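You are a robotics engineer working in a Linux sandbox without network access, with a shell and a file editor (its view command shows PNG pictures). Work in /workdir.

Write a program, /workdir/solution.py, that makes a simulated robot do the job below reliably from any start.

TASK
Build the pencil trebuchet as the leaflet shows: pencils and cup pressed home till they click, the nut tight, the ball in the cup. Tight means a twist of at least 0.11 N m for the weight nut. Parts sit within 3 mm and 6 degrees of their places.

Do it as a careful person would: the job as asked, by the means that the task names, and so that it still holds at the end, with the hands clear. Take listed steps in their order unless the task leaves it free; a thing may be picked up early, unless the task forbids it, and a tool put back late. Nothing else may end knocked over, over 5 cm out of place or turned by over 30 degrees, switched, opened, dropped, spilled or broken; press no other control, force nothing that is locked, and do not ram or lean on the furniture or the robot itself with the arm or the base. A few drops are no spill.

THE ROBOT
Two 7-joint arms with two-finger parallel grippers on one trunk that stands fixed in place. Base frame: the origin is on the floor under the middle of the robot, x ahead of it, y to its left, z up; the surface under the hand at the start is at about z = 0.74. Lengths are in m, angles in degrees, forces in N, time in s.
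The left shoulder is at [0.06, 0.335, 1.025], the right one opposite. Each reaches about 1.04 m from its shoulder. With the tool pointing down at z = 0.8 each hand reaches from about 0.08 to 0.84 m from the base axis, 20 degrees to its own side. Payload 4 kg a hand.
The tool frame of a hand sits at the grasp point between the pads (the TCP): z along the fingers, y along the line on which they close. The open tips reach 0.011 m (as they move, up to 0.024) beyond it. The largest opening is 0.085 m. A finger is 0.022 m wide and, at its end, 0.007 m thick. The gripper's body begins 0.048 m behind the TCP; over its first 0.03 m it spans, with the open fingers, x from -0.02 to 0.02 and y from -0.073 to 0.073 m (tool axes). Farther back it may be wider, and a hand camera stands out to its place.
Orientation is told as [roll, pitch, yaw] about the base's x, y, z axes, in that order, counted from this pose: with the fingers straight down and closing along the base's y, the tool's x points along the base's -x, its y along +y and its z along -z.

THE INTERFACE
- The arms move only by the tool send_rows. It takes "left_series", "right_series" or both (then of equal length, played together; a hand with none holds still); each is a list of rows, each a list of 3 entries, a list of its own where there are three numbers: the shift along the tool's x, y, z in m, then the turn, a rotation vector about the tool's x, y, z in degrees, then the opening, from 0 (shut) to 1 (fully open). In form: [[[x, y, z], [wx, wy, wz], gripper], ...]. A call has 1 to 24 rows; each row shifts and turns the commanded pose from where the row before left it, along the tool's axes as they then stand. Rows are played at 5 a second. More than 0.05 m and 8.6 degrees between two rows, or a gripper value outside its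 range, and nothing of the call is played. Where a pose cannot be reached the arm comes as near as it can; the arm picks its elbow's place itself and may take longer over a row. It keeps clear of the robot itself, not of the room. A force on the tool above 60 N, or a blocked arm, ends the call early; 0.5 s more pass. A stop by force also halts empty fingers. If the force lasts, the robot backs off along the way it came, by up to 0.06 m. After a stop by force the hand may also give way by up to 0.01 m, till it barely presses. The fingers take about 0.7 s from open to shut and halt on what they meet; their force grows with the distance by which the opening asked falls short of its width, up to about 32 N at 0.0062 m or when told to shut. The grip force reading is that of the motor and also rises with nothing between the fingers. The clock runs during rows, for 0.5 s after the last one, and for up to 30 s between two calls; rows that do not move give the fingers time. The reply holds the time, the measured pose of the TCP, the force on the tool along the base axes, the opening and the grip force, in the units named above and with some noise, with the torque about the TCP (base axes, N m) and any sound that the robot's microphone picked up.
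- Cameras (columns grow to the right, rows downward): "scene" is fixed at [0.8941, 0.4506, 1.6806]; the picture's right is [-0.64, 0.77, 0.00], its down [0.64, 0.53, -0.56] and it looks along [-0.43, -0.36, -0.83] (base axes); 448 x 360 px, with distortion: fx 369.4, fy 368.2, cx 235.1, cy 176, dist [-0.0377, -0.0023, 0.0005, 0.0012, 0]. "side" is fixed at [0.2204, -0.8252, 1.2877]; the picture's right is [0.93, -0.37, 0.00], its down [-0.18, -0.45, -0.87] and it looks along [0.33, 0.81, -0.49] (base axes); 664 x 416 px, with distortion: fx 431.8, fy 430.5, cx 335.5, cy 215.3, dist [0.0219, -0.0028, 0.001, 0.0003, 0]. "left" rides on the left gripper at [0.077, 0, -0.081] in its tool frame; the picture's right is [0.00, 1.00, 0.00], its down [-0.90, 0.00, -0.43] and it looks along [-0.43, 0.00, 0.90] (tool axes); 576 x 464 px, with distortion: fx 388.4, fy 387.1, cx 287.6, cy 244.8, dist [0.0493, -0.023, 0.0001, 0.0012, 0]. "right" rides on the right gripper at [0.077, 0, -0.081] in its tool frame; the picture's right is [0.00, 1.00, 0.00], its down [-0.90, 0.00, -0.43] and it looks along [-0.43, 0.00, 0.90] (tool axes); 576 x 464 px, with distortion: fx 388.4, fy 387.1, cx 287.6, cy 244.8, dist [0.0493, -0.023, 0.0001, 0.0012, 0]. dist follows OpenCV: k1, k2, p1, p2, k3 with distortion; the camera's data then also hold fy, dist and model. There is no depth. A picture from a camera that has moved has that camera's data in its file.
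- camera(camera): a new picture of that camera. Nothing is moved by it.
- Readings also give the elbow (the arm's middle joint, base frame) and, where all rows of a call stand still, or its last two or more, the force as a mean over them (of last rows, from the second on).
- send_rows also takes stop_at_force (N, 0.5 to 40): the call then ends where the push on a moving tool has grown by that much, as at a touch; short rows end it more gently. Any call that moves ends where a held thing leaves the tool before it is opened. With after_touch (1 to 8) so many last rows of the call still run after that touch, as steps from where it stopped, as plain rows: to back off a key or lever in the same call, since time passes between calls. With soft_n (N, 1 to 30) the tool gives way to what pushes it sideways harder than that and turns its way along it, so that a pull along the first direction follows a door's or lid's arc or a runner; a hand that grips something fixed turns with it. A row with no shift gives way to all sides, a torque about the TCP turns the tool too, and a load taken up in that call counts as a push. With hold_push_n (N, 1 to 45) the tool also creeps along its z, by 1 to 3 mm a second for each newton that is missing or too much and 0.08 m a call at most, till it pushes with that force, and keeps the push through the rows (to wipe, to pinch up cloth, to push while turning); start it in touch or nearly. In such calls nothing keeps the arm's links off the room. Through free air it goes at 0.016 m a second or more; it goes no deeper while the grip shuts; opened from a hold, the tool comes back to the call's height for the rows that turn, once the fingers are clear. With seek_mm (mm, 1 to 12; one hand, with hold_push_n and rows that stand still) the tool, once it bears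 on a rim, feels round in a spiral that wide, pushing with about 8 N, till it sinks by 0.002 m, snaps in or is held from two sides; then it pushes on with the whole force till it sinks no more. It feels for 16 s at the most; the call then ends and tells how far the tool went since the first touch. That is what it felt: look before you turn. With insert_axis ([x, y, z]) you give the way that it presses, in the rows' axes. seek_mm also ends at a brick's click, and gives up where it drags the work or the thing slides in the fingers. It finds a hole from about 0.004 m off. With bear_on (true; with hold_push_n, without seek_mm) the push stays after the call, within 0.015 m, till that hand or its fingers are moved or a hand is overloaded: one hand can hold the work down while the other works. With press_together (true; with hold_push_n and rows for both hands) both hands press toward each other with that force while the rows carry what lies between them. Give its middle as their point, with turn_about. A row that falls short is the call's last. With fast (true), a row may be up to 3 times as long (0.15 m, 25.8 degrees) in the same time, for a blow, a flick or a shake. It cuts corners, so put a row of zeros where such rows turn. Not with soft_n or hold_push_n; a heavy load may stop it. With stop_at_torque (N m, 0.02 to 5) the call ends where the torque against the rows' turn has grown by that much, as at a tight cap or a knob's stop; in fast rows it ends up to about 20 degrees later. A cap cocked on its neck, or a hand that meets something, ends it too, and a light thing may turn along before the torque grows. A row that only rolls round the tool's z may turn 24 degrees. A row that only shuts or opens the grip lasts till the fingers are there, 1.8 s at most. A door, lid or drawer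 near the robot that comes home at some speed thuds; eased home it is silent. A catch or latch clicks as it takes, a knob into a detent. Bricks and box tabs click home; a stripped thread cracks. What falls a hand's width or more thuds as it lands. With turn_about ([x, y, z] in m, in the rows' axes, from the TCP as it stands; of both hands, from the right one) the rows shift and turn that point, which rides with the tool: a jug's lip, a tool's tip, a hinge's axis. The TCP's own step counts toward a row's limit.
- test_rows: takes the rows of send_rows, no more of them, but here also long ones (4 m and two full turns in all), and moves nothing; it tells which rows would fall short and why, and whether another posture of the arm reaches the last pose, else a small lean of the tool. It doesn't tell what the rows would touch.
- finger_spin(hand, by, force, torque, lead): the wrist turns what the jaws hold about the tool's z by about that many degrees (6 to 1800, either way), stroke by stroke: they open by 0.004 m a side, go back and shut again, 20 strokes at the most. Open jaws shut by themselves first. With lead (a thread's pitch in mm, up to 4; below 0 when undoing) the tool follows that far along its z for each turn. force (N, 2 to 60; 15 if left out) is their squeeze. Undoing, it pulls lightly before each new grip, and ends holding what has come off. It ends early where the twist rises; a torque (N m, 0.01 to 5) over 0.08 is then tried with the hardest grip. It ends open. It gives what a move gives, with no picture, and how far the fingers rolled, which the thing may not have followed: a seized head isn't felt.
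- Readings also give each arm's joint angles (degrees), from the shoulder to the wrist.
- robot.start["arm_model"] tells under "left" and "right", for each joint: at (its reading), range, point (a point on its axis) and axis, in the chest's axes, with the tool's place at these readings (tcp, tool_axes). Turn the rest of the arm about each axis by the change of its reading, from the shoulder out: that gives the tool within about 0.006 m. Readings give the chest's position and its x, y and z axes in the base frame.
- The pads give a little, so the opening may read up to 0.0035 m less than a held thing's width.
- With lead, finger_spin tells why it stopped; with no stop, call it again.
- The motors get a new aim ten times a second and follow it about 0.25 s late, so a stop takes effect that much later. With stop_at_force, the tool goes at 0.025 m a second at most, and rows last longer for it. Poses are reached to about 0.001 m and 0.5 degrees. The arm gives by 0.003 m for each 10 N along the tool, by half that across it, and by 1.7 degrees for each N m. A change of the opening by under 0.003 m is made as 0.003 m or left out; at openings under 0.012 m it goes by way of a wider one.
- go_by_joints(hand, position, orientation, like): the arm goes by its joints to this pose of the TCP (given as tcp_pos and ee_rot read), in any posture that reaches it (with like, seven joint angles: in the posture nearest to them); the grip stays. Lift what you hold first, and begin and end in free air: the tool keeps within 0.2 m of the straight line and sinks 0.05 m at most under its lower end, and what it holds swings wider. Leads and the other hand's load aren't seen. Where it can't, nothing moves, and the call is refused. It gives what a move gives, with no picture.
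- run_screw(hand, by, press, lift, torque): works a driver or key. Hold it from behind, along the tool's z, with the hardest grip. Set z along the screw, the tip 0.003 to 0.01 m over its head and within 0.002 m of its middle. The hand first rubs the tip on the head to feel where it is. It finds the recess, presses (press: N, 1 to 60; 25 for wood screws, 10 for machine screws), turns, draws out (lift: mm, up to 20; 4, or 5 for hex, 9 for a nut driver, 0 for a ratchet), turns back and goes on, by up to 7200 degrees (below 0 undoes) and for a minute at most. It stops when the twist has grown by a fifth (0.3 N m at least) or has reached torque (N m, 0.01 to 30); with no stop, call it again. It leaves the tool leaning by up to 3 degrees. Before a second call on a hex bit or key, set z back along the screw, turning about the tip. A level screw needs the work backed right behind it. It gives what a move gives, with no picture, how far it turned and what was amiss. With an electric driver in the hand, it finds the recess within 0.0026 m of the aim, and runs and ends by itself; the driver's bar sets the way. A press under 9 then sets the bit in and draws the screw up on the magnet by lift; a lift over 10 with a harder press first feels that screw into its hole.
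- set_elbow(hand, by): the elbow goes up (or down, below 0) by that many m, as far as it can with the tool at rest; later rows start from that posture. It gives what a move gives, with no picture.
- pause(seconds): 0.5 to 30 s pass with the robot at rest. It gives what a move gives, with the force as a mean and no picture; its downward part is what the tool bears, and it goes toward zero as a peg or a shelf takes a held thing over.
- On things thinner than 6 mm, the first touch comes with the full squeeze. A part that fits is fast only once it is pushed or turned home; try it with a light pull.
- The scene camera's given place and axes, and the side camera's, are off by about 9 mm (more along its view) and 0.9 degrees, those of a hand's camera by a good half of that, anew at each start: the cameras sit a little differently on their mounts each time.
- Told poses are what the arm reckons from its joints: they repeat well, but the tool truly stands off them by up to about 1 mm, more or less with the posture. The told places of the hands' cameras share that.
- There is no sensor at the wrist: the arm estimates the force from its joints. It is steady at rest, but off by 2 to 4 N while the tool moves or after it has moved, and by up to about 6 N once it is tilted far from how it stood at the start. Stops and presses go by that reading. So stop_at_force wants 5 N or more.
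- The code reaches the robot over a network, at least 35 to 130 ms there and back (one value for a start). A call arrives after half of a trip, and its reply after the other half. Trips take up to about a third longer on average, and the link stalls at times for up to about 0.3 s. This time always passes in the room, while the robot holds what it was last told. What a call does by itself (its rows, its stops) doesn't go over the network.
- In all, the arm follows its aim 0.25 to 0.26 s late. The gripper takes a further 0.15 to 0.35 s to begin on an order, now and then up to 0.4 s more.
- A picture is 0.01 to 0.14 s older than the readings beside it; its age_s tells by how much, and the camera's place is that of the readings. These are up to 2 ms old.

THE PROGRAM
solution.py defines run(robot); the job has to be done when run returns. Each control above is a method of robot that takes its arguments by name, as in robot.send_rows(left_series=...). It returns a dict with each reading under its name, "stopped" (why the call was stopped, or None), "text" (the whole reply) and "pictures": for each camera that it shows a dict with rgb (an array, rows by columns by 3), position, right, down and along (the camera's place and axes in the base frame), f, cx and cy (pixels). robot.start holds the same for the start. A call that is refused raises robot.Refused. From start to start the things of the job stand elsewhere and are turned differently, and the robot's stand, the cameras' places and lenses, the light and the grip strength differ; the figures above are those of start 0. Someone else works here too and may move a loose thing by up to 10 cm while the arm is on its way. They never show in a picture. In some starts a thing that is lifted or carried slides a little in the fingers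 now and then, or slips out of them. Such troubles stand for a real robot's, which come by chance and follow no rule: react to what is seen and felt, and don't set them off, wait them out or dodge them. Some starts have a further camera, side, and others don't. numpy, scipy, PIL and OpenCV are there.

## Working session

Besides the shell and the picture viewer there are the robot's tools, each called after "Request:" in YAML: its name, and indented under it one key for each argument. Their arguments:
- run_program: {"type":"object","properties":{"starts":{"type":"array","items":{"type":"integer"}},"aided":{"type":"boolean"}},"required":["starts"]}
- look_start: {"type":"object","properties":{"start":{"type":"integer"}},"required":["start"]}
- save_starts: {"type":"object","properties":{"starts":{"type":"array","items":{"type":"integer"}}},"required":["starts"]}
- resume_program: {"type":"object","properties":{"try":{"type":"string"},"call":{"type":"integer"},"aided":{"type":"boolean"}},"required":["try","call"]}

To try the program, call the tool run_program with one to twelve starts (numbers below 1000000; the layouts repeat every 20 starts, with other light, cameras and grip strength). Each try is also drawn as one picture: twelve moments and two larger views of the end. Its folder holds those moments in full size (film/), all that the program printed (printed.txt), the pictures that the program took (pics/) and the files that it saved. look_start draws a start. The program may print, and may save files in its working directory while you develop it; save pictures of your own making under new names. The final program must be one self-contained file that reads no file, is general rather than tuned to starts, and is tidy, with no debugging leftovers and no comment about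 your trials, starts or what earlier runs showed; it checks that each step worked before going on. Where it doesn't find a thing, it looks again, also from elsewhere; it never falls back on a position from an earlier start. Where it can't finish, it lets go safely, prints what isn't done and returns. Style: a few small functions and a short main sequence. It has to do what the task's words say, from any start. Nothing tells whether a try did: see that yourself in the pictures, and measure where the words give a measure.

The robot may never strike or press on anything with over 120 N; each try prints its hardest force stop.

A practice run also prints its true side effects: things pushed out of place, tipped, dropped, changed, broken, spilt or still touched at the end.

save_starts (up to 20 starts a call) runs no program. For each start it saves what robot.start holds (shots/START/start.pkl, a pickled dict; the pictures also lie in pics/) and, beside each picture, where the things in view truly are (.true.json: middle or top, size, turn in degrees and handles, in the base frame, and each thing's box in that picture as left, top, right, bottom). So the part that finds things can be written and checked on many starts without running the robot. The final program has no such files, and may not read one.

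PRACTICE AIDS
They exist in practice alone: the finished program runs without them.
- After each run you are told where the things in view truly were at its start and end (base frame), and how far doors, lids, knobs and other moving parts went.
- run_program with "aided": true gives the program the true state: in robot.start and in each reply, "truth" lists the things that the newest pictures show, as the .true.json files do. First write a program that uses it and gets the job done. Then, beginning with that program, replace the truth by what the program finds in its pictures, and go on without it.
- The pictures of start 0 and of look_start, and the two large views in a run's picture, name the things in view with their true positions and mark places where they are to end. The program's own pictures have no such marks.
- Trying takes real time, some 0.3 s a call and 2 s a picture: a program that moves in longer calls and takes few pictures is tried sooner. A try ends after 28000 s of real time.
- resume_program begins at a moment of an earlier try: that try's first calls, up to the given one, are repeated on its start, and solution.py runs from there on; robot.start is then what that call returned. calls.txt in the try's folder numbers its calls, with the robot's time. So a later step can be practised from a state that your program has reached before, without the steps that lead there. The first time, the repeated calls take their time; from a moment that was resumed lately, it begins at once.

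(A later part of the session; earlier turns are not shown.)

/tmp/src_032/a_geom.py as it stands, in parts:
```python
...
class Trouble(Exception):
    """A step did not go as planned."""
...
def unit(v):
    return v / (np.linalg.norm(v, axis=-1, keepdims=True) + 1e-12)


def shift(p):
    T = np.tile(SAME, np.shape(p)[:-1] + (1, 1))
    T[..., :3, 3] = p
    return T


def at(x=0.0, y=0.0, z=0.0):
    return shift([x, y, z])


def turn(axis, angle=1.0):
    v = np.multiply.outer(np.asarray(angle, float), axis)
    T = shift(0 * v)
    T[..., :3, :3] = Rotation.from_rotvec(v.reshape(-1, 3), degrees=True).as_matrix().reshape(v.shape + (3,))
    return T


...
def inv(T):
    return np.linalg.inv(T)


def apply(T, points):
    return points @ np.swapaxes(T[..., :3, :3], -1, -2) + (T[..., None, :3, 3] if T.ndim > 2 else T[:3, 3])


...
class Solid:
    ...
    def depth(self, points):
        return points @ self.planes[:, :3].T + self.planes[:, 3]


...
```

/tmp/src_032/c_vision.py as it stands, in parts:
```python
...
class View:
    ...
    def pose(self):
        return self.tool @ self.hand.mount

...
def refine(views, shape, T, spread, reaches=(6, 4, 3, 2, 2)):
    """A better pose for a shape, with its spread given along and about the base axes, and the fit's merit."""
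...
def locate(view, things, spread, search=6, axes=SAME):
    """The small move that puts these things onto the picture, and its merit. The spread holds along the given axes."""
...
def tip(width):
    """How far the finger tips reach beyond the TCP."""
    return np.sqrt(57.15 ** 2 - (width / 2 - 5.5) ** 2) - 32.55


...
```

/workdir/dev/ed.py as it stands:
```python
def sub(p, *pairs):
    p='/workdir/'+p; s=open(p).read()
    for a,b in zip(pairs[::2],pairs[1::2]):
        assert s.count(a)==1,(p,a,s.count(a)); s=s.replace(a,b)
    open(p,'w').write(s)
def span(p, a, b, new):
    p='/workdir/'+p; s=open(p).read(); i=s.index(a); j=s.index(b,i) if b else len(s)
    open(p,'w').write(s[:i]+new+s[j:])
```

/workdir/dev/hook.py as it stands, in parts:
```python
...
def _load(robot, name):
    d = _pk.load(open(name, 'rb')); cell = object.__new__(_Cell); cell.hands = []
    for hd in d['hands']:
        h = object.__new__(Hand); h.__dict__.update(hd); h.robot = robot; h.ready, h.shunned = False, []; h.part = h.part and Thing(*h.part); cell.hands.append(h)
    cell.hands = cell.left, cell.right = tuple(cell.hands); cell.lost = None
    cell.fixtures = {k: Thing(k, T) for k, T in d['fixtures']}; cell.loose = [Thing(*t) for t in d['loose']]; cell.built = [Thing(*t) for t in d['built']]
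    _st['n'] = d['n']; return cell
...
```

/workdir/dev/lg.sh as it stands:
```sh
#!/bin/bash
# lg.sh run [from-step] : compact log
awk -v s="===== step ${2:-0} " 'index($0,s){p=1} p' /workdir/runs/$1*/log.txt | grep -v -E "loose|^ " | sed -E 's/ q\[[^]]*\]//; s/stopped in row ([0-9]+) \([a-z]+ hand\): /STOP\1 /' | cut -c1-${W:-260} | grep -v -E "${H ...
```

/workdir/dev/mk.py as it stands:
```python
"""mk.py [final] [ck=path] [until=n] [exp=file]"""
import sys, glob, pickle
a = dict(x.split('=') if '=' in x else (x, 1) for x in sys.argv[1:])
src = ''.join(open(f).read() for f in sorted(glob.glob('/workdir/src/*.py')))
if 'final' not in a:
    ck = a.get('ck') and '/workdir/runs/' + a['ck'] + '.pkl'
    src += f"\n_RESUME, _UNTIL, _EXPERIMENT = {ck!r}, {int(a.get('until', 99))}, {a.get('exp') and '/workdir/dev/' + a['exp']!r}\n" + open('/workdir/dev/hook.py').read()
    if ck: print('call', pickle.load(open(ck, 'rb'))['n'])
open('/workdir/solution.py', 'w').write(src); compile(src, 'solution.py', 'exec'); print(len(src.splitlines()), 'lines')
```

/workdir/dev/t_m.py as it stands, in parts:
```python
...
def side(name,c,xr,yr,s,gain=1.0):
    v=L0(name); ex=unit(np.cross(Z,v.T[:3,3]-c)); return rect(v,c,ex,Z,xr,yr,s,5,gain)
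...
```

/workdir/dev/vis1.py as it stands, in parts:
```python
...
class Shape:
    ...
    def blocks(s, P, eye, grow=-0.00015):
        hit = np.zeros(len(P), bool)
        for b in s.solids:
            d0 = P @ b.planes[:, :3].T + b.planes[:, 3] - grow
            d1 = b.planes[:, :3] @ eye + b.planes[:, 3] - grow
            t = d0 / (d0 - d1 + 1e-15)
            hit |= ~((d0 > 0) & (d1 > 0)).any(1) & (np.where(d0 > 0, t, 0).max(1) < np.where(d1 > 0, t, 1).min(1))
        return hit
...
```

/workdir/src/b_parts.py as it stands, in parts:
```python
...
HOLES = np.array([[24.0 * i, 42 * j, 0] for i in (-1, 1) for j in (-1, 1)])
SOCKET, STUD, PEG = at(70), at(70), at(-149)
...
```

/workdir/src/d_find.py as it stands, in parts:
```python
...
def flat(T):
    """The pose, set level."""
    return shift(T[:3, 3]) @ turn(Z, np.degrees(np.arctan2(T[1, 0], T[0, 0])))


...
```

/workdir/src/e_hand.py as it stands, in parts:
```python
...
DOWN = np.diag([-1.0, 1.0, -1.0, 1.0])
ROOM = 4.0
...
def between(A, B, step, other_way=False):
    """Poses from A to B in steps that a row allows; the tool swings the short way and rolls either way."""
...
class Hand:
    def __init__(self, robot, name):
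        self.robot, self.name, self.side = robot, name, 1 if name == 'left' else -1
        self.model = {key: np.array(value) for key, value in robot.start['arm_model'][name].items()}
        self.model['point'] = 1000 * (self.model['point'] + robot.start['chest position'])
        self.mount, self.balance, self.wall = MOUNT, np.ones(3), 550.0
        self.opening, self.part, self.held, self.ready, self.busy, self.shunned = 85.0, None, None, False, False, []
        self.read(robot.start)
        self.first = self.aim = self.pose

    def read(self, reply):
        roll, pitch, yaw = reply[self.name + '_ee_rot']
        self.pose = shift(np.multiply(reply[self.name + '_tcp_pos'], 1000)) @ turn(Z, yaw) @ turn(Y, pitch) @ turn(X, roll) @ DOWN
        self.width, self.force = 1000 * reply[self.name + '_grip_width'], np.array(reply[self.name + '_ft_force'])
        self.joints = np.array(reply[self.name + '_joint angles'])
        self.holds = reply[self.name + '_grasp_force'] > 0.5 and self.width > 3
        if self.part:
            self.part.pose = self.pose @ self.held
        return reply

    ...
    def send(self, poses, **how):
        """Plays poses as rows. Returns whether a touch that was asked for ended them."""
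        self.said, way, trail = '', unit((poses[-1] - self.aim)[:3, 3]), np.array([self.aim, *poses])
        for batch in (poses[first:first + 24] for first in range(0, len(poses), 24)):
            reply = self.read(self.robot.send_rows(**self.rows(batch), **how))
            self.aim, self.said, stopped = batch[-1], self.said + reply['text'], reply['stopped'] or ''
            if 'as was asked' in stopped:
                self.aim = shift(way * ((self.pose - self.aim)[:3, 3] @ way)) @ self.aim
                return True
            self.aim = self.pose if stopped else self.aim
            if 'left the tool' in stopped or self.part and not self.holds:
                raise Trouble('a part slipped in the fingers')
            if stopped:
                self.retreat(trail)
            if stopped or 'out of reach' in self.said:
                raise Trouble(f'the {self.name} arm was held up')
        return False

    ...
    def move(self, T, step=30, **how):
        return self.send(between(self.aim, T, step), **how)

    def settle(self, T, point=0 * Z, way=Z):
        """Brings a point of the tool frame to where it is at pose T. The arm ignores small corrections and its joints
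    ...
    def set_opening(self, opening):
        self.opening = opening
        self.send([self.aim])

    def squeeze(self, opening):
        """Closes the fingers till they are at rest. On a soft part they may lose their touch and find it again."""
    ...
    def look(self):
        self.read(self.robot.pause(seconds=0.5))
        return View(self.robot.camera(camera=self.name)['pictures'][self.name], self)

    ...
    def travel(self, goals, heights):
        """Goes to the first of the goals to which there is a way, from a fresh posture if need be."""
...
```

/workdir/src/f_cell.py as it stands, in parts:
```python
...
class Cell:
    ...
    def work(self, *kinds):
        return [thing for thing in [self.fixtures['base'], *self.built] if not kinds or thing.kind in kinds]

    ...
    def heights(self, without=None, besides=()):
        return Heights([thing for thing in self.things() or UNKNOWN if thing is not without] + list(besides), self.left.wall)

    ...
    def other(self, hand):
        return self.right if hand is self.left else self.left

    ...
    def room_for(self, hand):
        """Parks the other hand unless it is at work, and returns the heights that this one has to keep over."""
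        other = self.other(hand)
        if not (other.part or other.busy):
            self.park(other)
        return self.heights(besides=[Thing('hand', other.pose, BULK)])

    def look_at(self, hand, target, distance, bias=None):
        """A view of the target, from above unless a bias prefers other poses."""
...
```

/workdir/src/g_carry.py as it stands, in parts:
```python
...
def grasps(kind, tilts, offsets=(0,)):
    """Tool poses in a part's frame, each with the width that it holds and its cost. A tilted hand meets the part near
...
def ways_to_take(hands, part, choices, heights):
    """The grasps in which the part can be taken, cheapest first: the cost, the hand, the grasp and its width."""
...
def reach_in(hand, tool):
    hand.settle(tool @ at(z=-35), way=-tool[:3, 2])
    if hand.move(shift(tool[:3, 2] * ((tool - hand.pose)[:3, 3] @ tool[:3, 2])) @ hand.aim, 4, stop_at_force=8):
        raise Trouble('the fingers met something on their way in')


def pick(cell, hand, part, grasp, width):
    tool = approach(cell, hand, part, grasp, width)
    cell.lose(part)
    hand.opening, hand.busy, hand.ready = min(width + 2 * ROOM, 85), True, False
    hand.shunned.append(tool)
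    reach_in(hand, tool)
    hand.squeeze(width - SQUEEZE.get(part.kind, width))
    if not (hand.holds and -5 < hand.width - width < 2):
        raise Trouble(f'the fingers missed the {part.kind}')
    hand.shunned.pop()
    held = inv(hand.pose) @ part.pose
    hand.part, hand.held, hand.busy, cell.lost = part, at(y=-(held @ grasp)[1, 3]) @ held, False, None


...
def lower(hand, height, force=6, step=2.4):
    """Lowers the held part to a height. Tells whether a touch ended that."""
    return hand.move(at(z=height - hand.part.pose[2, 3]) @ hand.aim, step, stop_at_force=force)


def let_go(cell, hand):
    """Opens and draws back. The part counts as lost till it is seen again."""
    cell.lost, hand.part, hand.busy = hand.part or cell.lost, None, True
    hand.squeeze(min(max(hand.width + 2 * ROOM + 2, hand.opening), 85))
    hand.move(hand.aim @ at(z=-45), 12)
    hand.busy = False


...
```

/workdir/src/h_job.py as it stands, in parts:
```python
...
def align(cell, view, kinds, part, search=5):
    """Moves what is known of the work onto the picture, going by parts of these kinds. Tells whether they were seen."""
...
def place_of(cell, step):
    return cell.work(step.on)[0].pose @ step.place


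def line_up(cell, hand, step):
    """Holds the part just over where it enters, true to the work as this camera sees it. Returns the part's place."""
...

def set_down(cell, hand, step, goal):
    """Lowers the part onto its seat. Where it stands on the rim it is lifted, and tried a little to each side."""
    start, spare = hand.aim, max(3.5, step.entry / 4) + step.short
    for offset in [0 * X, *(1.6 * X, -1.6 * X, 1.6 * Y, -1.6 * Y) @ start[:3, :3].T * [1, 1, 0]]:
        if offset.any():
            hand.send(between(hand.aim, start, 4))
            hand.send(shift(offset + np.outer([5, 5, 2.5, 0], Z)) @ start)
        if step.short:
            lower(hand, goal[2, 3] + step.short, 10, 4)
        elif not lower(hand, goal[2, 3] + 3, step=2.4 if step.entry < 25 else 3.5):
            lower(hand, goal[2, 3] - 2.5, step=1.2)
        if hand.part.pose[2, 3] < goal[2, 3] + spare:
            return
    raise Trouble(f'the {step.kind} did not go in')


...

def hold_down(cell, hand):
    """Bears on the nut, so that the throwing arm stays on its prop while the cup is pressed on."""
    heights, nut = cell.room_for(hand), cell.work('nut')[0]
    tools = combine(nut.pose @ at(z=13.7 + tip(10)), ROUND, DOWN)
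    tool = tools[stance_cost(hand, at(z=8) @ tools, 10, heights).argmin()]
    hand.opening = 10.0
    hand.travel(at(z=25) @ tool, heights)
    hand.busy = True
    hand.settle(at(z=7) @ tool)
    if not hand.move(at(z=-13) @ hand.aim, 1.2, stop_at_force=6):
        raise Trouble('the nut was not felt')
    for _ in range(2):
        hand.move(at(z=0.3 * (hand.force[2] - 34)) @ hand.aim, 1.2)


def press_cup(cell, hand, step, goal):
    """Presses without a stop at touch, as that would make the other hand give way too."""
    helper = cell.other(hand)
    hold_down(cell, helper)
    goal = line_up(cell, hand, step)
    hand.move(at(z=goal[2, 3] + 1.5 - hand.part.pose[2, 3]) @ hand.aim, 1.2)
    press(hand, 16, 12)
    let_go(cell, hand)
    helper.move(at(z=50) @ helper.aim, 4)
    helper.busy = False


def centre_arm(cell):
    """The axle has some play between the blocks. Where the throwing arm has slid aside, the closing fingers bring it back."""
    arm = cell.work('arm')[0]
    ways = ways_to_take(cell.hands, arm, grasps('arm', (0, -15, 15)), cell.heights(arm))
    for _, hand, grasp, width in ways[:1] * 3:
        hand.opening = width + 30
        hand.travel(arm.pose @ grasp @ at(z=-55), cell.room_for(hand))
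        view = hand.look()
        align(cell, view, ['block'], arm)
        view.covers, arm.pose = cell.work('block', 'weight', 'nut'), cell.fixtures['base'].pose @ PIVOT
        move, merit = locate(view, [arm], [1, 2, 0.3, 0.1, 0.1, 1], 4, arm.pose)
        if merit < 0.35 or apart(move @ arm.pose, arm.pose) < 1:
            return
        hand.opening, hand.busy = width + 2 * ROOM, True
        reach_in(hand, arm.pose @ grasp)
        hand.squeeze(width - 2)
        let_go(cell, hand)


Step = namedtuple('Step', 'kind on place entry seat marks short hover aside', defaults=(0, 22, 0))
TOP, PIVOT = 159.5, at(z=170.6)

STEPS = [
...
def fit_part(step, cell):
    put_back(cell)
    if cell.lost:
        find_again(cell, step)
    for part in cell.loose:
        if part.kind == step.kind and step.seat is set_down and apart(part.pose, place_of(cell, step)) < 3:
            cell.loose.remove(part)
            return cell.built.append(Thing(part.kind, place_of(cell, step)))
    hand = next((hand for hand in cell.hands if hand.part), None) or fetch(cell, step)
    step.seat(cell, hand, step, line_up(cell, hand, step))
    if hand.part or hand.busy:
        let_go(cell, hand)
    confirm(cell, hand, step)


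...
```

```bash
cd /workdir/dev; python3 - <<'E'
from ed import *
sub('src/e_hand.py', "        self.opening, self.part, self.held, self.ready, self.busy, self.shunned = 85.0, None, None, False, False, []\n",
"        self.opening, self.part, self.held, self.shunned = 85.0, None, None, []\n        self.ready = self.busy = self.clicked = False\n",
"        if self.part:\n            self.part.pose = self.pose @ self.held\n", "        self.clicked |= 'snap' in reply['text'] or 'click' in reply['text']\n        if self.part:\n            self.part.pose = self.pose @ self.held\n",
"self.said, way, trail = '', unit(", "way, trail = unit(",
"self.aim, self.said, stopped = batch[-1], self.said + reply['text'], reply['stopped'] or ''", "self.aim, stopped = batch[-1], reply['stopped'] or ''",
"'out of reach' in self.said", "'out of reach' in reply['text']")
sub('src/g_carry.py', "hand.opening, hand.busy, hand.ready = min(width + 2 * ROOM, 85), True, False", "hand.opening, hand.busy, hand.ready, hand.clicked = min(width + 2 * ROOM, 85), True, False, False",
'''def let_go(cell, hand):
    """Opens and draws back. The part counts as lost till it is seen again."""
    cell.lost, hand.part, hand.busy = hand.part or cell.lost, None, True
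''', '''def hand_over(cell, hand):
    """From here on the held part is not to be lifted. It counts as lost till it is seen again."""
    cell.lost, hand.part, hand.busy = hand.part or cell.lost, None, True


def let_go(cell, hand):
    hand_over(cell, hand)
''')
span('src/h_job.py', "def set_down(", "def hold_down(", '''def is_in(cell, hand, step):
    off = (hand.part.pose - place_of(cell, step))[:3, 3]
    return np.linalg.norm(off[:2]) < 5 and off[2] < step.short + step.spare


def set_down(cell, hand, step):
    """Lowers the part onto its seat. Where it stands on the rim it is lifted, and tried a little to each side."""
    level, start = line_up(cell, hand, step)[2, 3], hand.aim
    for offset in [0 * X, *(1.6 * X, -1.6 * X, 1.6 * Y, -1.6 * Y) @ start[:3, :3].T * [1, 1, 0]]:
        if offset.any():
            hand.send(between(hand.aim, start, 4))
            hand.send(shift(offset + np.outer([5, 5, 2.5, 0], Z)) @ start)
        if step.short:
            lower(hand, level + step.short, 10, 4)
        elif not lower(hand, level + 3, step=2.4 if step.entry < 25 else 3.5):
            lower(hand, level - 2.5, step=1.2)
        if is_in(cell, hand, step):
            return
    raise Trouble(f'the {step.kind} did not go in')


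def press(cell, hand, step, force):
    """Pushes the held part down bit by bit till it clicks, or till it stands the whole force at its full depth."""
    home = hand.pose[2, 3] - (hand.part.pose - place_of(cell, step))[2, 3]
    hand_over(cell, hand)
    while not hand.clicked and hand.force[2] < force and hand.pose[2, 3] > home - 8:
        hand.move(at(z=-1.2) @ hand.aim, 1.2)
    if not (hand.clicked or hand.force[2] >= force and hand.pose[2, 3] < home + 1):
        raise Trouble(f'the {step.kind} did not click')


def press_pencil(cell, hand, step):
    if not is_in(cell, hand, step):
        set_down(cell, hand, step)
    press(cell, hand, step, 34)


def screw_on(cell, hand, step):
    """Sets the nut on its thread and turns it till it has stood the twist twice. The hand drifts as it spins, so each
    round begins on the stud's axis."""
    if not is_in(cell, hand, step):
        set_down(cell, hand, step)
    hand_over(cell, hand)
    hand.set_opening(38.0)
    spot, tight = place_of(cell, step)[:3, 3] + (4.5 + tip(26)) * Z, 0
    for _ in range(14):
        hand.settle(shift(spot) @ flat(at(*-hand.pose[:3, 3]) @ hand.pose @ DOWN) @ DOWN)
        reply = hand.read(hand.robot.finger_spin(hand=hand.name, by=540, force=15, torque=0.15, lead=0.8))
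        hand.aim, tight = hand.pose, (tight + 1) * ('torque asked' in reply['text'])
        if tight == 2:
            return
    raise Trouble('the nut did not get tight')


''')
span('src/h_job.py', "def press_cup(", "def centre_arm(", '''def press_cup(cell, hand, step):
    """Presses without a stop at touch, as that would make the other hand give way too."""
    helper, loose = cell.other(hand), not is_in(cell, hand, step)
    if loose:
        line_up(cell, hand, step)
    hold_down(cell, helper)
    if loose:
        hand.move(at(z=line_up(cell, hand, step)[2, 3] + 2.5 - hand.part.pose[2, 3]) @ hand.aim, 1.2)
    press(cell, hand, step, 16)
    let_go(cell, hand)
    helper.move(helper.pose, 3)
    let_go(cell, helper)


''')
span('src/h_job.py', "Step = namedtuple", "\n\n# ----", '''# Heights over a part's place: where it enters, how far up it may stop and yet be in, and from where it slides down by itself.
Step = namedtuple('Step', 'kind on place entry spare seat marks short hover aside', defaults=(0, 22, 0))
TOP, PIVOT = 159.5, at(z=170.6)

STEPS = [
    *(Step('pencil', 'base', shift(hole) @ at(z=TOP - 175), 15.5, 8, press_pencil, ['base'], hover=8, aside=14) for hole in HOLES),
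    *(Step('grip', 'base', shift(hole) @ at(z=17), TOP, 40, set_down, ['pencil'], short=72) for hole in HOLES),
    *(Step('brace', 'base', at(x, 0, 39.5) @ turn(Z, 90), TOP - 34, 30, set_down, ['pencil'], short=30) for x in (24, -24)),
    *(Step('block', 'base', at(0, y, TOP - 18.3), 18.3, 7, set_down, ['pencil']) for y in (42, -42)),
    Step('prop', 'base', SOCKET @ at(z=-7), 7, 3.5, set_down, ['base']),
    Step('arm', 'base', PIVOT, 12, 3.5, set_down, ['block']),
    *(Step('weight', 'arm', STUD @ at(z=13.8 + 9 * i), 44.6 - 9 * i, 12, set_down, ['arm']) for i in range(3)),
    Step('nut', 'arm', STUD @ at(z=36.3), 17.6, 13, screw_on, ['arm']),
    Step('cup', 'arm', PEG @ at(z=2.6), 5.1, 2.5, press_cup, ['arm']),
    Step('ball', 'cup', at(z=20), 12, 3.5, set_down, ['cup', 'arm'], short=6.5)]
''')
sub('src/h_job.py', "step.seat(cell, hand, step, line_up(cell, hand, step))", "step.seat(cell, hand, step)")
sub('dev/hook.py', "h.ready, h.shunned = False, [];", "h.ready, h.shunned, h.clicked = False, [], False;")
E
grep -n "said" ../src/*.py; python3 mk.py; for s in 70 54 58; do ./lg.sh 034_start$s | grep -B3 -A1 TROUBLE | cut -c1-200; done
```

```text
1549 lines
[275] locate 0275_l grip 1 merit 0.86 at [512.2 306.5 766. ] d [-0.2 -0.3 0. ] rot [-0. -0. -0.1]
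[280] send l9 force=8 [512.4 306.6 793.7] r[-0.2 -0.2 -108.2] F[-0.1 -0.2 1.4] w24.0 g0.0 | 
[282] send l1 [512.3 306.4 793.7] r[-0.2 -0.2 -108.2] F[0.1 -0.8 1.2] w23.6 g0.1 | STOP1 the held thing left the tool; the commanded pose is now the measured one
[282] TROUBLE a part slipped in the fingers
[284] send l1 [512.3 306.4 793.8] r[-0.2 -0.2 -108.2] F[-0.2 -0.5 1.1] w15.2 g3.9 | STOP1 the held thing left the tool; the commanded pose is now the measured one
[284] TROUBLE a part slipped in the fingers
[289] follow 0289_l grip 1 merit 0.58 at [523.3 146.4 960.4] d [-0.2 0. 0.1] rot [-1.4 0.6 -0. ]
--
[752] locate 0752_r weight 1 merit 0.66 at [795. -258.1 744.4] d [0.2 -0.1 -0. ] rot [-0. 0. -0.]
[757] send r9 force=8 [793.5 -259.4 766.3] r[0.2 14.9 -161.7] F[-0.4 -1.4 0.7] w42.0 g0.0 | 
[761] send r22 [743.6 -191.5 836.4] r[0.3 14.8 -156.4] F[-0.1 0.2 0.4] w0.0 g29.1 | STOP7 the held thing left the tool; the commanded pose is now the measured one
[761] TROUBLE a part slipped in the fingers
[762] TROUBLE a part slipped in the fingers
[763] TROUBLE a part slipped in the fingers
[764] TROUBLE a part slipped in the fingers
[765] TROUBLE a part slipped in the fingers
[766] TROUBLE a part slipped in the fingers
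[780] set_ hand=right by=0.1 [755.4 -230.7 816. ] r[-14.8 -0.1 150.3] F[0.3 0.3 0.4] w10.0 g0.0 | right hand out of reach, approached as far as the arm can: row 1
[266] locate 0266_l grip 1 merit 0.85 at [469.4 196.3 765.9] d [0.3 0.2 -0. ] rot [0. 0. -0.]
[271] send l9 force=8 [469.9 196.2 793.5] r[-0.1 0. -112.5] F[0.1 0.9 0. ] w23.9 g0.0 | 
[273] send l1 [469.9 196.3 793.8] r[-0.1 0. -112.5] F[1.1 0.8 -0.3] w16.0 g1.0 | STOP1 the held thing left the tool; the commanded pose is now the measured one
[273] TROUBLE a part slipped in the fingers
[279] follow 0279_l grip 1 merit 0.54 at [499.1 39.3 960.1] d [-0. -0.1 0.1] rot [-1.7 0.9 0. ]
--
[345] locate 0345_r grip 1 merit 0.86 at [705.2 -75. 756.9] d [0.4 -0.1 -0. ] rot [0. 0. 0.1]
[348] send r9 force=8 [705.1 -75.1 786.4] r[-0.4 15. 151. ] F[-1.1 -0.1 2.1] w24.3 g0.0 | 
[349] send r1 [705.1 -74.9 786. ] r[-0.4 15. 151. ] F[-0.7 -0.7 1.8] w15.6 g0.1 | STOP1 the held thing left the tool; the commanded pose is now the measured one
[349] TROUBLE a part slipped in the fingers
[355] follow 0355_r grip 1 merit 0.50 at [498.4 -8.3 960.8] d [-0.1 0.2 0.4] rot [1.3 0.2 -0. ]
--
[606] set_ hand=right by=0.1 [415.9 -320.4 829.8] r[-0.1 -0.1 88.7] F[-0.7 -1.5 0.8] w63.8 g0.1 | right hand out of reach, approached as far as the arm can: row 1
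[608] locate 0608_r weight 1 merit 0.77 at [416.1 -320.6 753.4] d [-0.2 -0.1 -0. ] rot [-0. -0. -0.]
[611] send r9 force=8 [416.4 -320.6 773.1] r[-0.1 -0.1 88.7] F[-0.4 -1.4 1.7] w42.2 g0.1 | 
[613] TROUBLE the fingers missed the weight
[619] set_ hand=right by=0.1 [430.3 -333.5 828.3] r[15. -0.5 59.9] F[0.5 -1.7 1.2] w9.9 g0.1 | right hand out of reach, approached as far as the arm can: row 1
[269] locate 0269_l grip 1 merit 0.84 at [528.7 343.3 765.9] d [0.1 0.3 -0. ] rot [0. -0. 0.]
[274] send l9 force=8 [528.7 344.1 793.5] r[0.1 0.3 -151.1] F[0.2 -0.1 -2. ] w24.1 g0.0 | 
[276] send l1 [528.6 344.1 793.7] r[0.1 0.3 -151.1] F[1.1 -1. -2.3] w23.5 g0.1 | STOP1 the held thing left the tool; the commanded pose is now the measured one
[276] TROUBLE a part slipped in the fingers
[282] follow 0282_l grip 1 merit 0.57 at [480.3 11.9 960.3] d [0.4 -0.2 0.3] rot [1.5 1.4 -0. ]
--
[350] locate 0350_r grip 1 merit 0.83 at [424.5 4.4 756.9] d [-1.2 -0.8 -0. ] rot [-0. 0. -0.]
[355] send r9 force=8 [424.4 4.5 784.4] r[-0.1 -0.1 178.1] F[0.7 0.1 0.8] w24.5 g0.0 | 
[357] send r1 [424.6 4.4 784.1] r[-0.1 -0.1 178.1] F[1. -0.5 0.4] w15.6 g1.4 | STOP1 the held thing left the tool; the commanded pose is now the measured one
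[357] TROUBLE a part slipped in the fingers
[363] follow 0363_r grip 1 merit 0.56 at [481.5 -36.6 961. ] d [0.1 0.2 0.5] rot [0.9 1. -0. ]
--
[682] ===== step 16 fit the weight cpu 81
[693] set_ hand=right by=0.1 [466.5 -432.8 834.6] r[15. -9.3 0. ] F[2.3 1. 0.3] w43.2 g0.0 | right hand out of reach, approached as far as the arm can: row 1
[699] locate 0699_r weight 1 merit 0.11 at [485.8 -410.8 753.2] d [-2.5 3. 0. ] rot [0. 0. -0.1]
[699] TROUBLE the weight is not where it was
[706] set_ hand=right by=0.1 [492.5 -433.9 835.4] r[15.1 0.9 29.8] F[0.3 -0.9 0.8] w63.2 g0.0 | right hand out of reach, approached as far as the arm can: row 1
```

```bash
cd /workdir/dev; python3 mk.py ck=034_start56/ck17
```

```text
call 744
1549 lines
```

Request:
resume_program:
  try: "034_start56"
  call: 744

```text
start 56: the program ran to its end; ended at 1563 s after 208 calls; force stops 0; side effects: none; picture: runs/035_start56/film.png
truly, at the start (base frame, m): trebuchet base middle [0.534, 0.075, 0.751], turned -94.0 degrees; pencil grip middle [0.521, 0.22, 0.755], turned -112.0 degrees; pencil grip middle [0.701, 0.438, 0.757], turned -57.0 degrees; pencil grip middle [0.413, 0.179, 0.757], turned -160.0 degrees; pencil grip middle [0.335, 0.338, 0.757], turned 71.0 degrees; cross brace middle [0.488, 0.378, 0.762], turned 0.0 degrees; bearing block middle [0.677, 0.273, 0.759], turned -97.0 degrees; cross brace middle [0.433, 0.378, 0.762], turned 0.0 degrees; bearing block middle [0.663, 0.196, 0.759], turned 154.0 degrees; red prop middle [0.61, -0.273, 0.835], turned -90.0 degrees; throwing arm middle [0.496, -0.143, 0.79], turned 0.0 degrees; steel weight middle [0.369, 0.055, 0.744], turned -72.0 degrees; steel weight middle [0.331, -0.097, 0.744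], turned 14.0 degrees; steel weight middle [0.456, -0.186, 0.753], turned 85.0 degrees; cork ball middle [0.384, -0.237, 0.76], turned -38.0 degrees; green pencil middle [0.615, 0.426, 0.838], turned -90.0 degrees
truly, at the end (base frame, m): trebuchet base middle [0.534, 0.075, 0.751], turned -94.0 degrees; pencil grip middle [0.574, 0.048, 0.779], turned 104.0 degrees; pencil grip middle [0.493, 0.101, 0.779], turned -88.0 degrees; pencil grip middle [0.577, 0.096, 0.779], turned -156.0 degrees; pencil grip middle [0.49, 0.054, 0.779], turned -8.0 degrees; cross brace middle [0.532, 0.051, 0.801], turned 87.0 degrees; bearing block middle [0.492, 0.077, 0.923], turned -94.0 degrees; cross brace middle [0.535, 0.098, 0.801], turned 86.0 degrees; bearing block middle [0.575, 0.073, 0.923], turned 87.0 degrees; red prop middle [0.53, 0.005, 0.841], turned -65.0 degrees; throwing arm middle [0.536, 0.109, 0.956], turned -93.0 degrees; steel weight middle [0.531, 0.005, 0.964], turned -77.0 degrees; steel weight middle [0.531, 0.004, 0.955], turned 35.0 degrees; steel weight middle [0.531, 0.004, 0.946], turned 102.0 degrees; cork ball middle [0.543, 0.223, 0.955], turned -162.0 degrees; green pencil middle [0.574, 0.048, 0.834], turned -123.0 degrees
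The trebuchet is built.
step 20 calls 952 t 1563.3 cpu 8
```

```bash
cd /workdir/dev; cat > audit.py <<'E'
def audit(cell):
    base = cell.fixtures['base']; hand = cell.right; V = []
    for d in (-70, 0, 60):
        for k in (0, 1):
            V.append(cell.look_at(hand, apply(base.pose, np.array([d, 0, 120.])), 300, lambda poses, slant, roll: abs(slant - 35) / 10 + abs(roll - (100 if k else -80) - d) / 40))
    def fitted(t, sp):
        for v in V: v.covers = [o for o in cell.work() if o is not t]
        return refine(V, t.shape, t.pose, sp, (6, 4, 3, 2, 2))
    B, m = fitted(base, [3, 3, 2, .3, .3, 2]); out = [f'base {m:.2f}']
    for t in cell.built:
        if t.kind in ('block', 'arm', 'nut', 'cup'):
            T, m = fitted(t, [3, 3, 2, 1, 1, 2]); R = inv(B) @ T
            out.append(f'{t.kind} {R[:3, 3]}' + (f' yaw {np.degrees(np.arctan2(R[1, 0], R[0, 0])):.1f}' if t.kind == 'arm' else '') + f' {m:.2f}')
    print(' | '.join(out))
E
cat > e6.py <<'E'
exec(open('/workdir/dev/audit.py').read(), globals())
def experiment(cell):
    audit(cell); centre_arm(cell); audit(cell)
E
./lg.sh 034_start70 20 | cut -c1-150; ./lg.sh 034_start58 20 | cut -c1-150;  python3 mk.py ck=034_start58/ck20 exp=e6.py
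```

```text
[1015] ===== step 20 centre the arm cpu 98
[1019] locate 1019_l block 2 merit 0.74 at [565.5 122.3 922.8] d [0.1 -0.9 -0.2] rot [-0. -0. -0.3]
[1019] locate 1019_l arm 1 merit 0.68 at [564.7 156.8 956.5] d [-0.2 0.5 0. ] rot [0. -0. 0.3]
[938] ===== step 20 centre the arm cpu 94
[942] set_ hand=right by=0.1 [524.1 -48.4 1005.4] r[-0.3 14.8 -88.6] F[-0.4 0.7 1.3] w47.6 g0.1 | right hand out of reach, approached as far as the ar
[944] locate 0944_r block 2 merit 0.59 at [522.3 -12.4 922.9] d [-1. -1. 0.3] rot [0. -0. -0.1]
[944] locate 0944_r arm 1 merit 0.64 at [523.7 22.5 956.3] d [1.9 0.8 -0.1] rot [0. 0. 0.1]
[949] send r9 force=8 [522.7 -35.7 953.6] r[-0.1 15.1 -89. ] F[0.7 -0.7 2.9] w25.5 g0.0 | 
[958] locate 0958_r block 2 merit 0.63 at [521.9 -12. 923.3] d [-0.4 0.4 0.4] rot [0. -0. 0.1]
[958] locate 0958_r arm 1 merit 0.63 at [523.3 22.7 956.7] d [1.9 0.6 -0.1] rot [0. 0. 0.2]
[963] send r9 force=8 [522.7 -34.6 953.6] r[0. 15.2 -89. ] F[1.2 0.8 1.6] w25.2 g0.1 | 
[972] locate 0972_r block 2 merit 0.81 at [521.4 -11.9 923.4] d [-0.5 0.1 0.1] rot [0. -0. 0.1]
[972] locate 0972_r arm 1 merit 0.62 at [522.7 22.9 956.8] d [1.9 0.6 -0.1] rot [0. 0. 0.2]
[977] send r9 force=8 [521.3 -34.7 953.6] r[-0.3 14.7 -89. ] F[0.5 -0.5 0.4] w25.2 g0.0 | 
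call 938
1549 lines
```

```bash
cd /workdir/dev; HIDE=xxx ./lg.sh 034_start58 20 | cut -c1-150 | sed -n 4,26p; python3 - <<'E'
import cv2,numpy as np,glob
ims=[cv2.imread(f'/workdir/runs/034_start58/o{t:04d}_r.jpg')[0:900,150:1000] for t in (944,972)]
cv2.imwrite('/tmp/m.jpg',np.hstack(ims))
E
```

```text
[942] set_ hand=right by=0.1 [524.1 -48.4 1005.4] r[-0.3 14.8 -88.6] F[-0.4 0.7 1.3] w47.6 g0.1 | right hand out of reach, approached as far as the ar
[944] locate 0944_r block 2 merit 0.59 at [522.3 -12.4 922.9] d [-1. -1. 0.3] rot [0. -0. -0.1]
[944] locate 0944_r arm 1 merit 0.64 at [523.7 22.5 956.3] d [1.9 0.8 -0.1] rot [0. 0. 0.1]
[945] send r5 [521.2 -43.4 986. ] r[-0.1 15.1 -89.1] F[1.2 -0.7 0.9] w25.5 g0.0 | 
[946] send r4 [523.5 -45.2 987.7] r[-0.1 15.1 -89.1] F[0.5 -1.3 2.2] w25.5 g0.0 | 
[947] send r4 [522.2 -43.9 987.5] r[-0.1 15.1 -89. ] F[0.3 0.8 0.9] w25.5 g0.1 | 
[948] send r4 [523.1 -45.3 987.6] r[-0.1 15.1 -89.1] F[0.2 -1.1 2. ] w25.5 g0.2 | 
[949] send r9 force=8 [522.7 -35.7 953.6] r[-0.1 15.1 -89. ] F[0.7 -0.7 2.9] w25.5 g0.0 | 
[950] send r1 [523. -35.7 953.8] r[0. 15.2 -89. ] F[0.5 -1. 3.4] w18.0 g17.6 | 
[951] send r1 [523. -35.7 953.8] r[0. 15.2 -89. ] F[0.5 -0.9 3.6] w18.0 g18.1 | 
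[952] send r1 [523. -35.7 953.8] r[0. 15.2 -89. ] F[0.4 -0.9 3.1] w28.6 g0.1 | 
[953] send r1 [523. -35.7 953.8] r[0. 15.2 -89. ] F[0.4 -1. 3.5] w28.6 g0.1 | 
[954] send r4 [522.8 -47.4 996.6] r[0. 15.2 -89. ] F[1.9 -0.2 1.2] w28.6 g0.0 | 
[956] send r3 [521.7 -48.8 1005.9] r[0. 15.2 -89. ] F[0.3 1.7 0.4] w47.3 g0.1 | 
[958] locate 0958_r block 2 merit 0.63 at [521.9 -12. 923.3] d [-0.4 0.4 0.4] rot [0. -0. 0.1]
[958] locate 0958_r arm 1 merit 0.63 at [523.3 22.7 956.7] d [1.9 0.6 -0.1] rot [0. 0. 0.2]
[959] send r5 [521.2 -43.2 986.4] r[0. 15.1 -89. ] F[0.9 -0.9 -0.4] w25.2 g0.0 | 
[960] send r4 [522.3 -44.8 988.1] r[-0.1 15.1 -89. ] F[0.6 -1. 1.5] w25.2 g0.1 | 
[961] send r4 [521.5 -43.6 988.1] r[-0.1 15.1 -89. ] F[0.6 -0.1 1.2] w25.2 g0.0 | 
[962] send r4 [522.8 -44.3 988. ] r[0. 15.1 -89. ] F[0.5 0.4 1.9] w25.2 g0.0 | 
[963] send r9 force=8 [522.7 -34.6 953.6] r[0. 15.2 -89. ] F[1.2 0.8 1.6] w25.2 g0.1 | 
[964] send r1 [522.5 -34.9 953.7] r[0.1 15.2 -88.9] F[0.6 -0.2 1.2] w18.0 g17.7 | 
[965] send r1 [522.5 -34.9 953.7] r[0.1 15.2 -88.9] F[0.5 0. 1.2] w18.0 g17.6 | 
```

View /tmp/m.jpg

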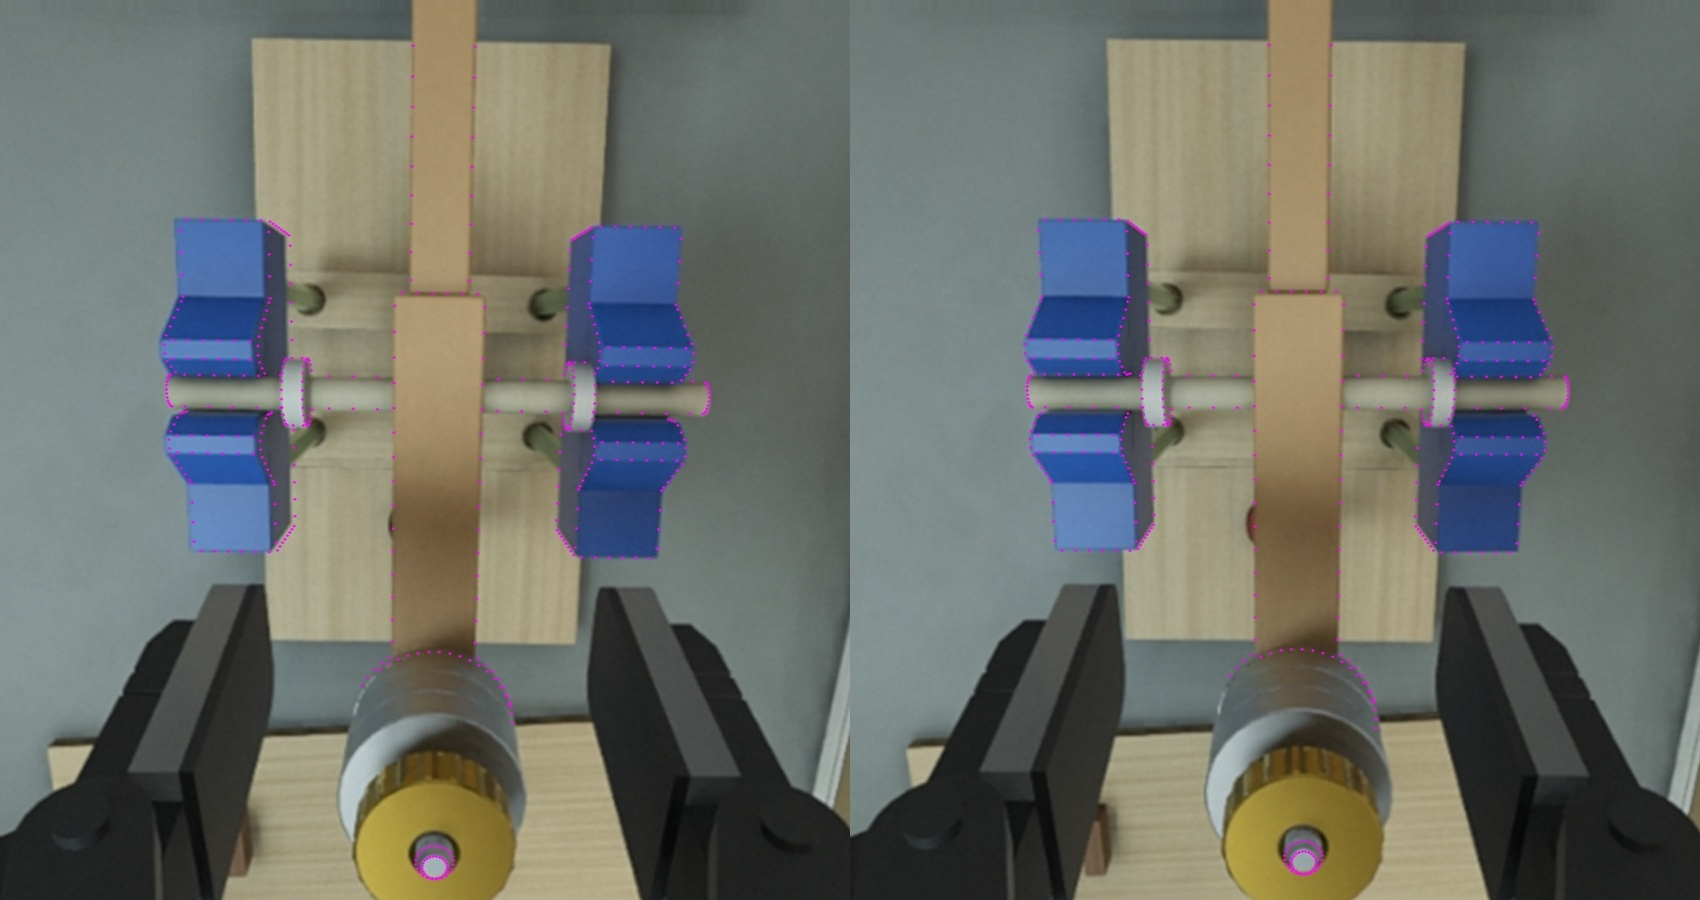

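Request:
resume_program:
  try: "034_start58"
  call: 938

```text
start 58: the program ran to its end; ended at 1771 s after 95 calls; force stops 0; side effects: none; picture: runs/036_start58/film.png
truly, at the start (base frame, m): trebuchet base middle [0.522, -0.011, 0.751], turned -89.0 degrees; pencil grip middle [0.528, 0.343, 0.766], turned -179.0 degrees; pencil grip middle [0.425, 0.005, 0.757], turned 170.0 degrees; pencil grip middle [0.623, -0.011, 0.757], turned -9.0 degrees; pencil grip middle [0.352, 0.239, 0.766], turned 154.0 degrees; cross brace middle [0.488, 0.278, 0.762], turned 0.0 degrees; bearing block middle [0.641, 0.422, 0.759], turned 166.0 degrees; cross brace middle [0.433, 0.278, 0.762], turned 0.0 degrees; bearing block middle [0.378, 0.357, 0.768], turned 127.0 degrees; red prop middle [0.618, -0.36, 0.835], turned -85.0 degrees; throwing arm middle [0.494, -0.24, 0.79], turned 5.0 degrees; steel weight middle [0.674, -0.387, 0.749], turned 96.0 degrees; steel weight middle [0.489, -0.413, 0.753], turned 96.0 degrees; steel weight middle [0.632, -0.168, 0.75], turned -67.0 degrees; cork ball middle [0.343, -0.473, 0.751], turned -118.0 degrees; green pencil middle [0.615, 0.326, 0.838], turned -90.0 degrees
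truly, at the end (base frame, m): trebuchet base middle [0.522, -0.011, 0.751], turned -89.0 degrees; pencil grip middle [0.48, 0.012, 0.779], turned 111.0 degrees; pencil grip middle [0.481, -0.036, 0.779], turned 118.0 degrees; pencil grip middle [0.565, -0.035, 0.779], turned -19.0 degrees; pencil grip middle [0.564, 0.014, 0.779], turned 179.0 degrees; cross brace middle [0.523, -0.035, 0.801], turned 91.0 degrees; bearing block middle [0.564, -0.01, 0.923], turned 91.0 degrees; cross brace middle [0.522, 0.012, 0.801], turned 91.0 degrees; bearing block middle [0.48, -0.012, 0.923], turned 91.0 degrees; red prop middle [0.524, -0.081, 0.841], turned -60.0 degrees; throwing arm middle [0.523, 0.023, 0.955], turned -89.0 degrees; steel weight middle [0.526, -0.08, 0.946], turned 134.0 degrees; steel weight middle [0.526, -0.08, 0.964], turned 121.0 degrees; steel weight middle [0.525, -0.08, 0.955], turned -69.0 degrees; cork ball middle [0.518, 0.139, 0.955], turned -118.0 degrees; green pencil middle [0.565, -0.035, 0.834], turned -119.0 degrees
base 0.72 | block [ -0.1  42.6 141.5] 0.80 | block [  0.1 -42.2 141.6] 0.74 | arm [ -0.3   2.6 170.6] yaw 0.2 0.74 | nut [ 69.7   3.  206.9] 0.73 | cup [-149.4    1.8  173.5] 0.62
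base 0.69 | block [ -0.5  41.9 141.7] 0.75 | block [ -0.  -42.3 141.7] 0.77 | arm [ -0.6   1.8 170.7] yaw 0.7 0.71 | nut [ 69.1   2.5 206.8] 0.67 | cup [-149.6   -0.   173.5] 0.63
step None calls 1033 t 1771.3 cpu 8
```

```bash
cd /workdir/dev; python3 - <<'E'
from ed import *
span('src/h_job.py', "def centre_arm(", "# Heights over", '''def centre_arm(cell):
    """The axle has some play between the blocks. Where the throwing arm has slid aside, the closing fingers bring it back,
    and ease it off the prop for a moment so that it stays there."""
    arm = cell.work('arm')[0]
    ways = ways_to_take(cell.hands, arm, grasps('arm', (0, -15, 15)), cell.heights(arm))
    for _, hand, grasp, width in ways[:1] * 3:
        hand.opening = width + 30
        hand.travel(arm.pose @ grasp @ at(z=-55), cell.room_for(hand))
        view = hand.look()
        align(cell, view, ['block'], arm)
        view.covers, arm.pose = cell.work('block', 'weight', 'nut'), cell.fixtures['base'].pose @ PIVOT
        move, merit = locate(view, [arm], [1, 2, 0.3, 0.1, 0.1, 1], 4, arm.pose)
        if merit < 0.35 or abs((inv(arm.pose) @ move @ arm.pose @ np.array([STUD, PEG]))[:, 1, 3]).max() < 1.5:
            return
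        hand.opening, hand.busy = width + 2 * ROOM, True
        reach_in(hand, arm.pose @ grasp)
        hand.squeeze(0)
        hand.send(shift(np.outer([1.5, 3, 3, 3, 1.5, 0], Z)) @ hand.aim)
        let_go(cell, hand)


''')
E
python3 mk.py ck=034_start58/ck20 exp=e6.py
```

```text
call 938
1551 lines
```

Request:
resume_program:
  try: "034_start58"
  call: 938

```text
start 58: the program ran to its end; ended at 1766 s after 90 calls; force stops 0; side effects: none; picture: runs/037_start58/film.png
truly, at the start (base frame, m): trebuchet base middle [0.522, -0.011, 0.751], turned -89.0 degrees; pencil grip middle [0.528, 0.343, 0.766], turned -179.0 degrees; pencil grip middle [0.425, 0.005, 0.757], turned 170.0 degrees; pencil grip middle [0.623, -0.011, 0.757], turned -9.0 degrees; pencil grip middle [0.352, 0.239, 0.766], turned 154.0 degrees; cross brace middle [0.488, 0.278, 0.762], turned 0.0 degrees; bearing block middle [0.641, 0.422, 0.759], turned 166.0 degrees; cross brace middle [0.433, 0.278, 0.762], turned 0.0 degrees; bearing block middle [0.378, 0.357, 0.768], turned 127.0 degrees; red prop middle [0.618, -0.36, 0.835], turned -85.0 degrees; throwing arm middle [0.494, -0.24, 0.79], turned 5.0 degrees; steel weight middle [0.674, -0.387, 0.749], turned 96.0 degrees; steel weight middle [0.489, -0.413, 0.753], turned 96.0 degrees; steel weight middle [0.632, -0.168, 0.75], turned -67.0 degrees; cork ball middle [0.343, -0.473, 0.751], turned -118.0 degrees; green pencil middle [0.615, 0.326, 0.838], turned -90.0 degrees
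truly, at the end (base frame, m): trebuchet base middle [0.522, -0.011, 0.751], turned -89.0 degrees; pencil grip middle [0.48, 0.012, 0.779], turned 111.0 degrees; pencil grip middle [0.481, -0.036, 0.779], turned 118.0 degrees; pencil grip middle [0.565, -0.035, 0.779], turned -19.0 degrees; cross brace middle [0.523, -0.035, 0.801], turned 91.0 degrees; bearing block middle [0.564, -0.01, 0.923], turned 91.0 degrees; cross brace middle [0.522, 0.012, 0.801], turned 91.0 degrees; bearing block middle [0.48, -0.012, 0.923], turned 91.0 degrees; red prop middle [0.524, -0.081, 0.841], turned -60.0 degrees; throwing arm middle [0.522, 0.024, 0.955], turned -89.0 degrees; steel weight middle [0.524, -0.08, 0.946], turned 133.0 degrees; steel weight middle [0.524, -0.08, 0.964], turned 121.0 degrees; steel weight middle [0.524, -0.08, 0.955], turned -69.0 degrees; cork ball middle [0.519, 0.138, 0.955], turned -117.0 degrees; green pencil middle [0.565, -0.035, 0.834], turned -119.0 degrees; green pencil middle [0.481, -0.036, 0.834], turned -119.0 degrees
base 0.76 | block [ -0.3  42.7 141.7] 0.80 | block [ -0.2 -42.3 141.8] 0.77 | arm [ -0.6   2.5 170.7] yaw 0.2 0.73 | nut [ 69.1   2.8 207. ] 0.72 | cup [-149.5    1.8  173.5] 0.62
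base 0.76 | block [ -0.8  42.  142. ] 0.76 | block [ -0.7 -42.2 142.3] 0.74 | arm [ -1.1   0.4 171.1] yaw -0.0 0.72 | nut [ 68.6   0.6 207.3] 0.65 | cup [-150.1    0.1  173.9] 0.65
step None calls 1028 t 1765.8 cpu 8
```

```bash
cd /workdir/dev; grep -E "locate|force=8|send r6" ../runs/037_start58/log.txt | cut -c1-150
```

```text
[971] locate 0971_r block 2 merit 0.58 at [521.4 -12.2 922.8] d [-1.9 -0.8 0.2] rot [0. -0. -0.1]
[971] locate 0971_r arm 1 merit 0.63 at [523.8 22.7 956.3] d [2.9 0.7 -0.1] rot [0. 0. 0.1]
[976] send r9 force=8 [520.9 -34.8 953. ] r[-0.3 14.7 -89. ] F[-0.1 0.2 0.2] w25.5 g0.0 | 
[979] send r6 [521.5 -35.5 953.5] r[0. 15.2 -88.9] F[0.5 -0.2 0.5] w18.0 g25.5 | 
[986] locate 0986_r block 2 merit 0.60 at [522.3 -12. 923.1] d [0.9 0.1 0.3] rot [0. 0. -0.]
[986] locate 0986_r arm 1 merit 0.62 at [520.6 22.8 956.5] d [-1.2 0.7 -0.2] rot [0. 0. 0.2]
[990] send r9 force=8 [522.2 -34.7 953.7] r[-0.1 14.9 -89. ] F[0.6 0.9 0.7] w25.2 g0.0 | 
[993] send r6 [522.9 -34.3 953.6] r[-0.1 14.9 -89. ] F[-0.9 0. 2.1] w18.0 g25.6 | 
[1000] locate 1000_r block 2 merit 0.83 at [521.7 -11.9 923.2] d [-0.6 0.1 0.1] rot [0. -0. -0.]
[1000] locate 1000_r arm 1 merit 0.60 at [521.9 22.9 956.7] d [0.6 0.6 -0.2] rot [0. 0. -0.1]
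```

```bash
cd /workdir/dev; python3 mk.py
```

```text
1551 lines
```

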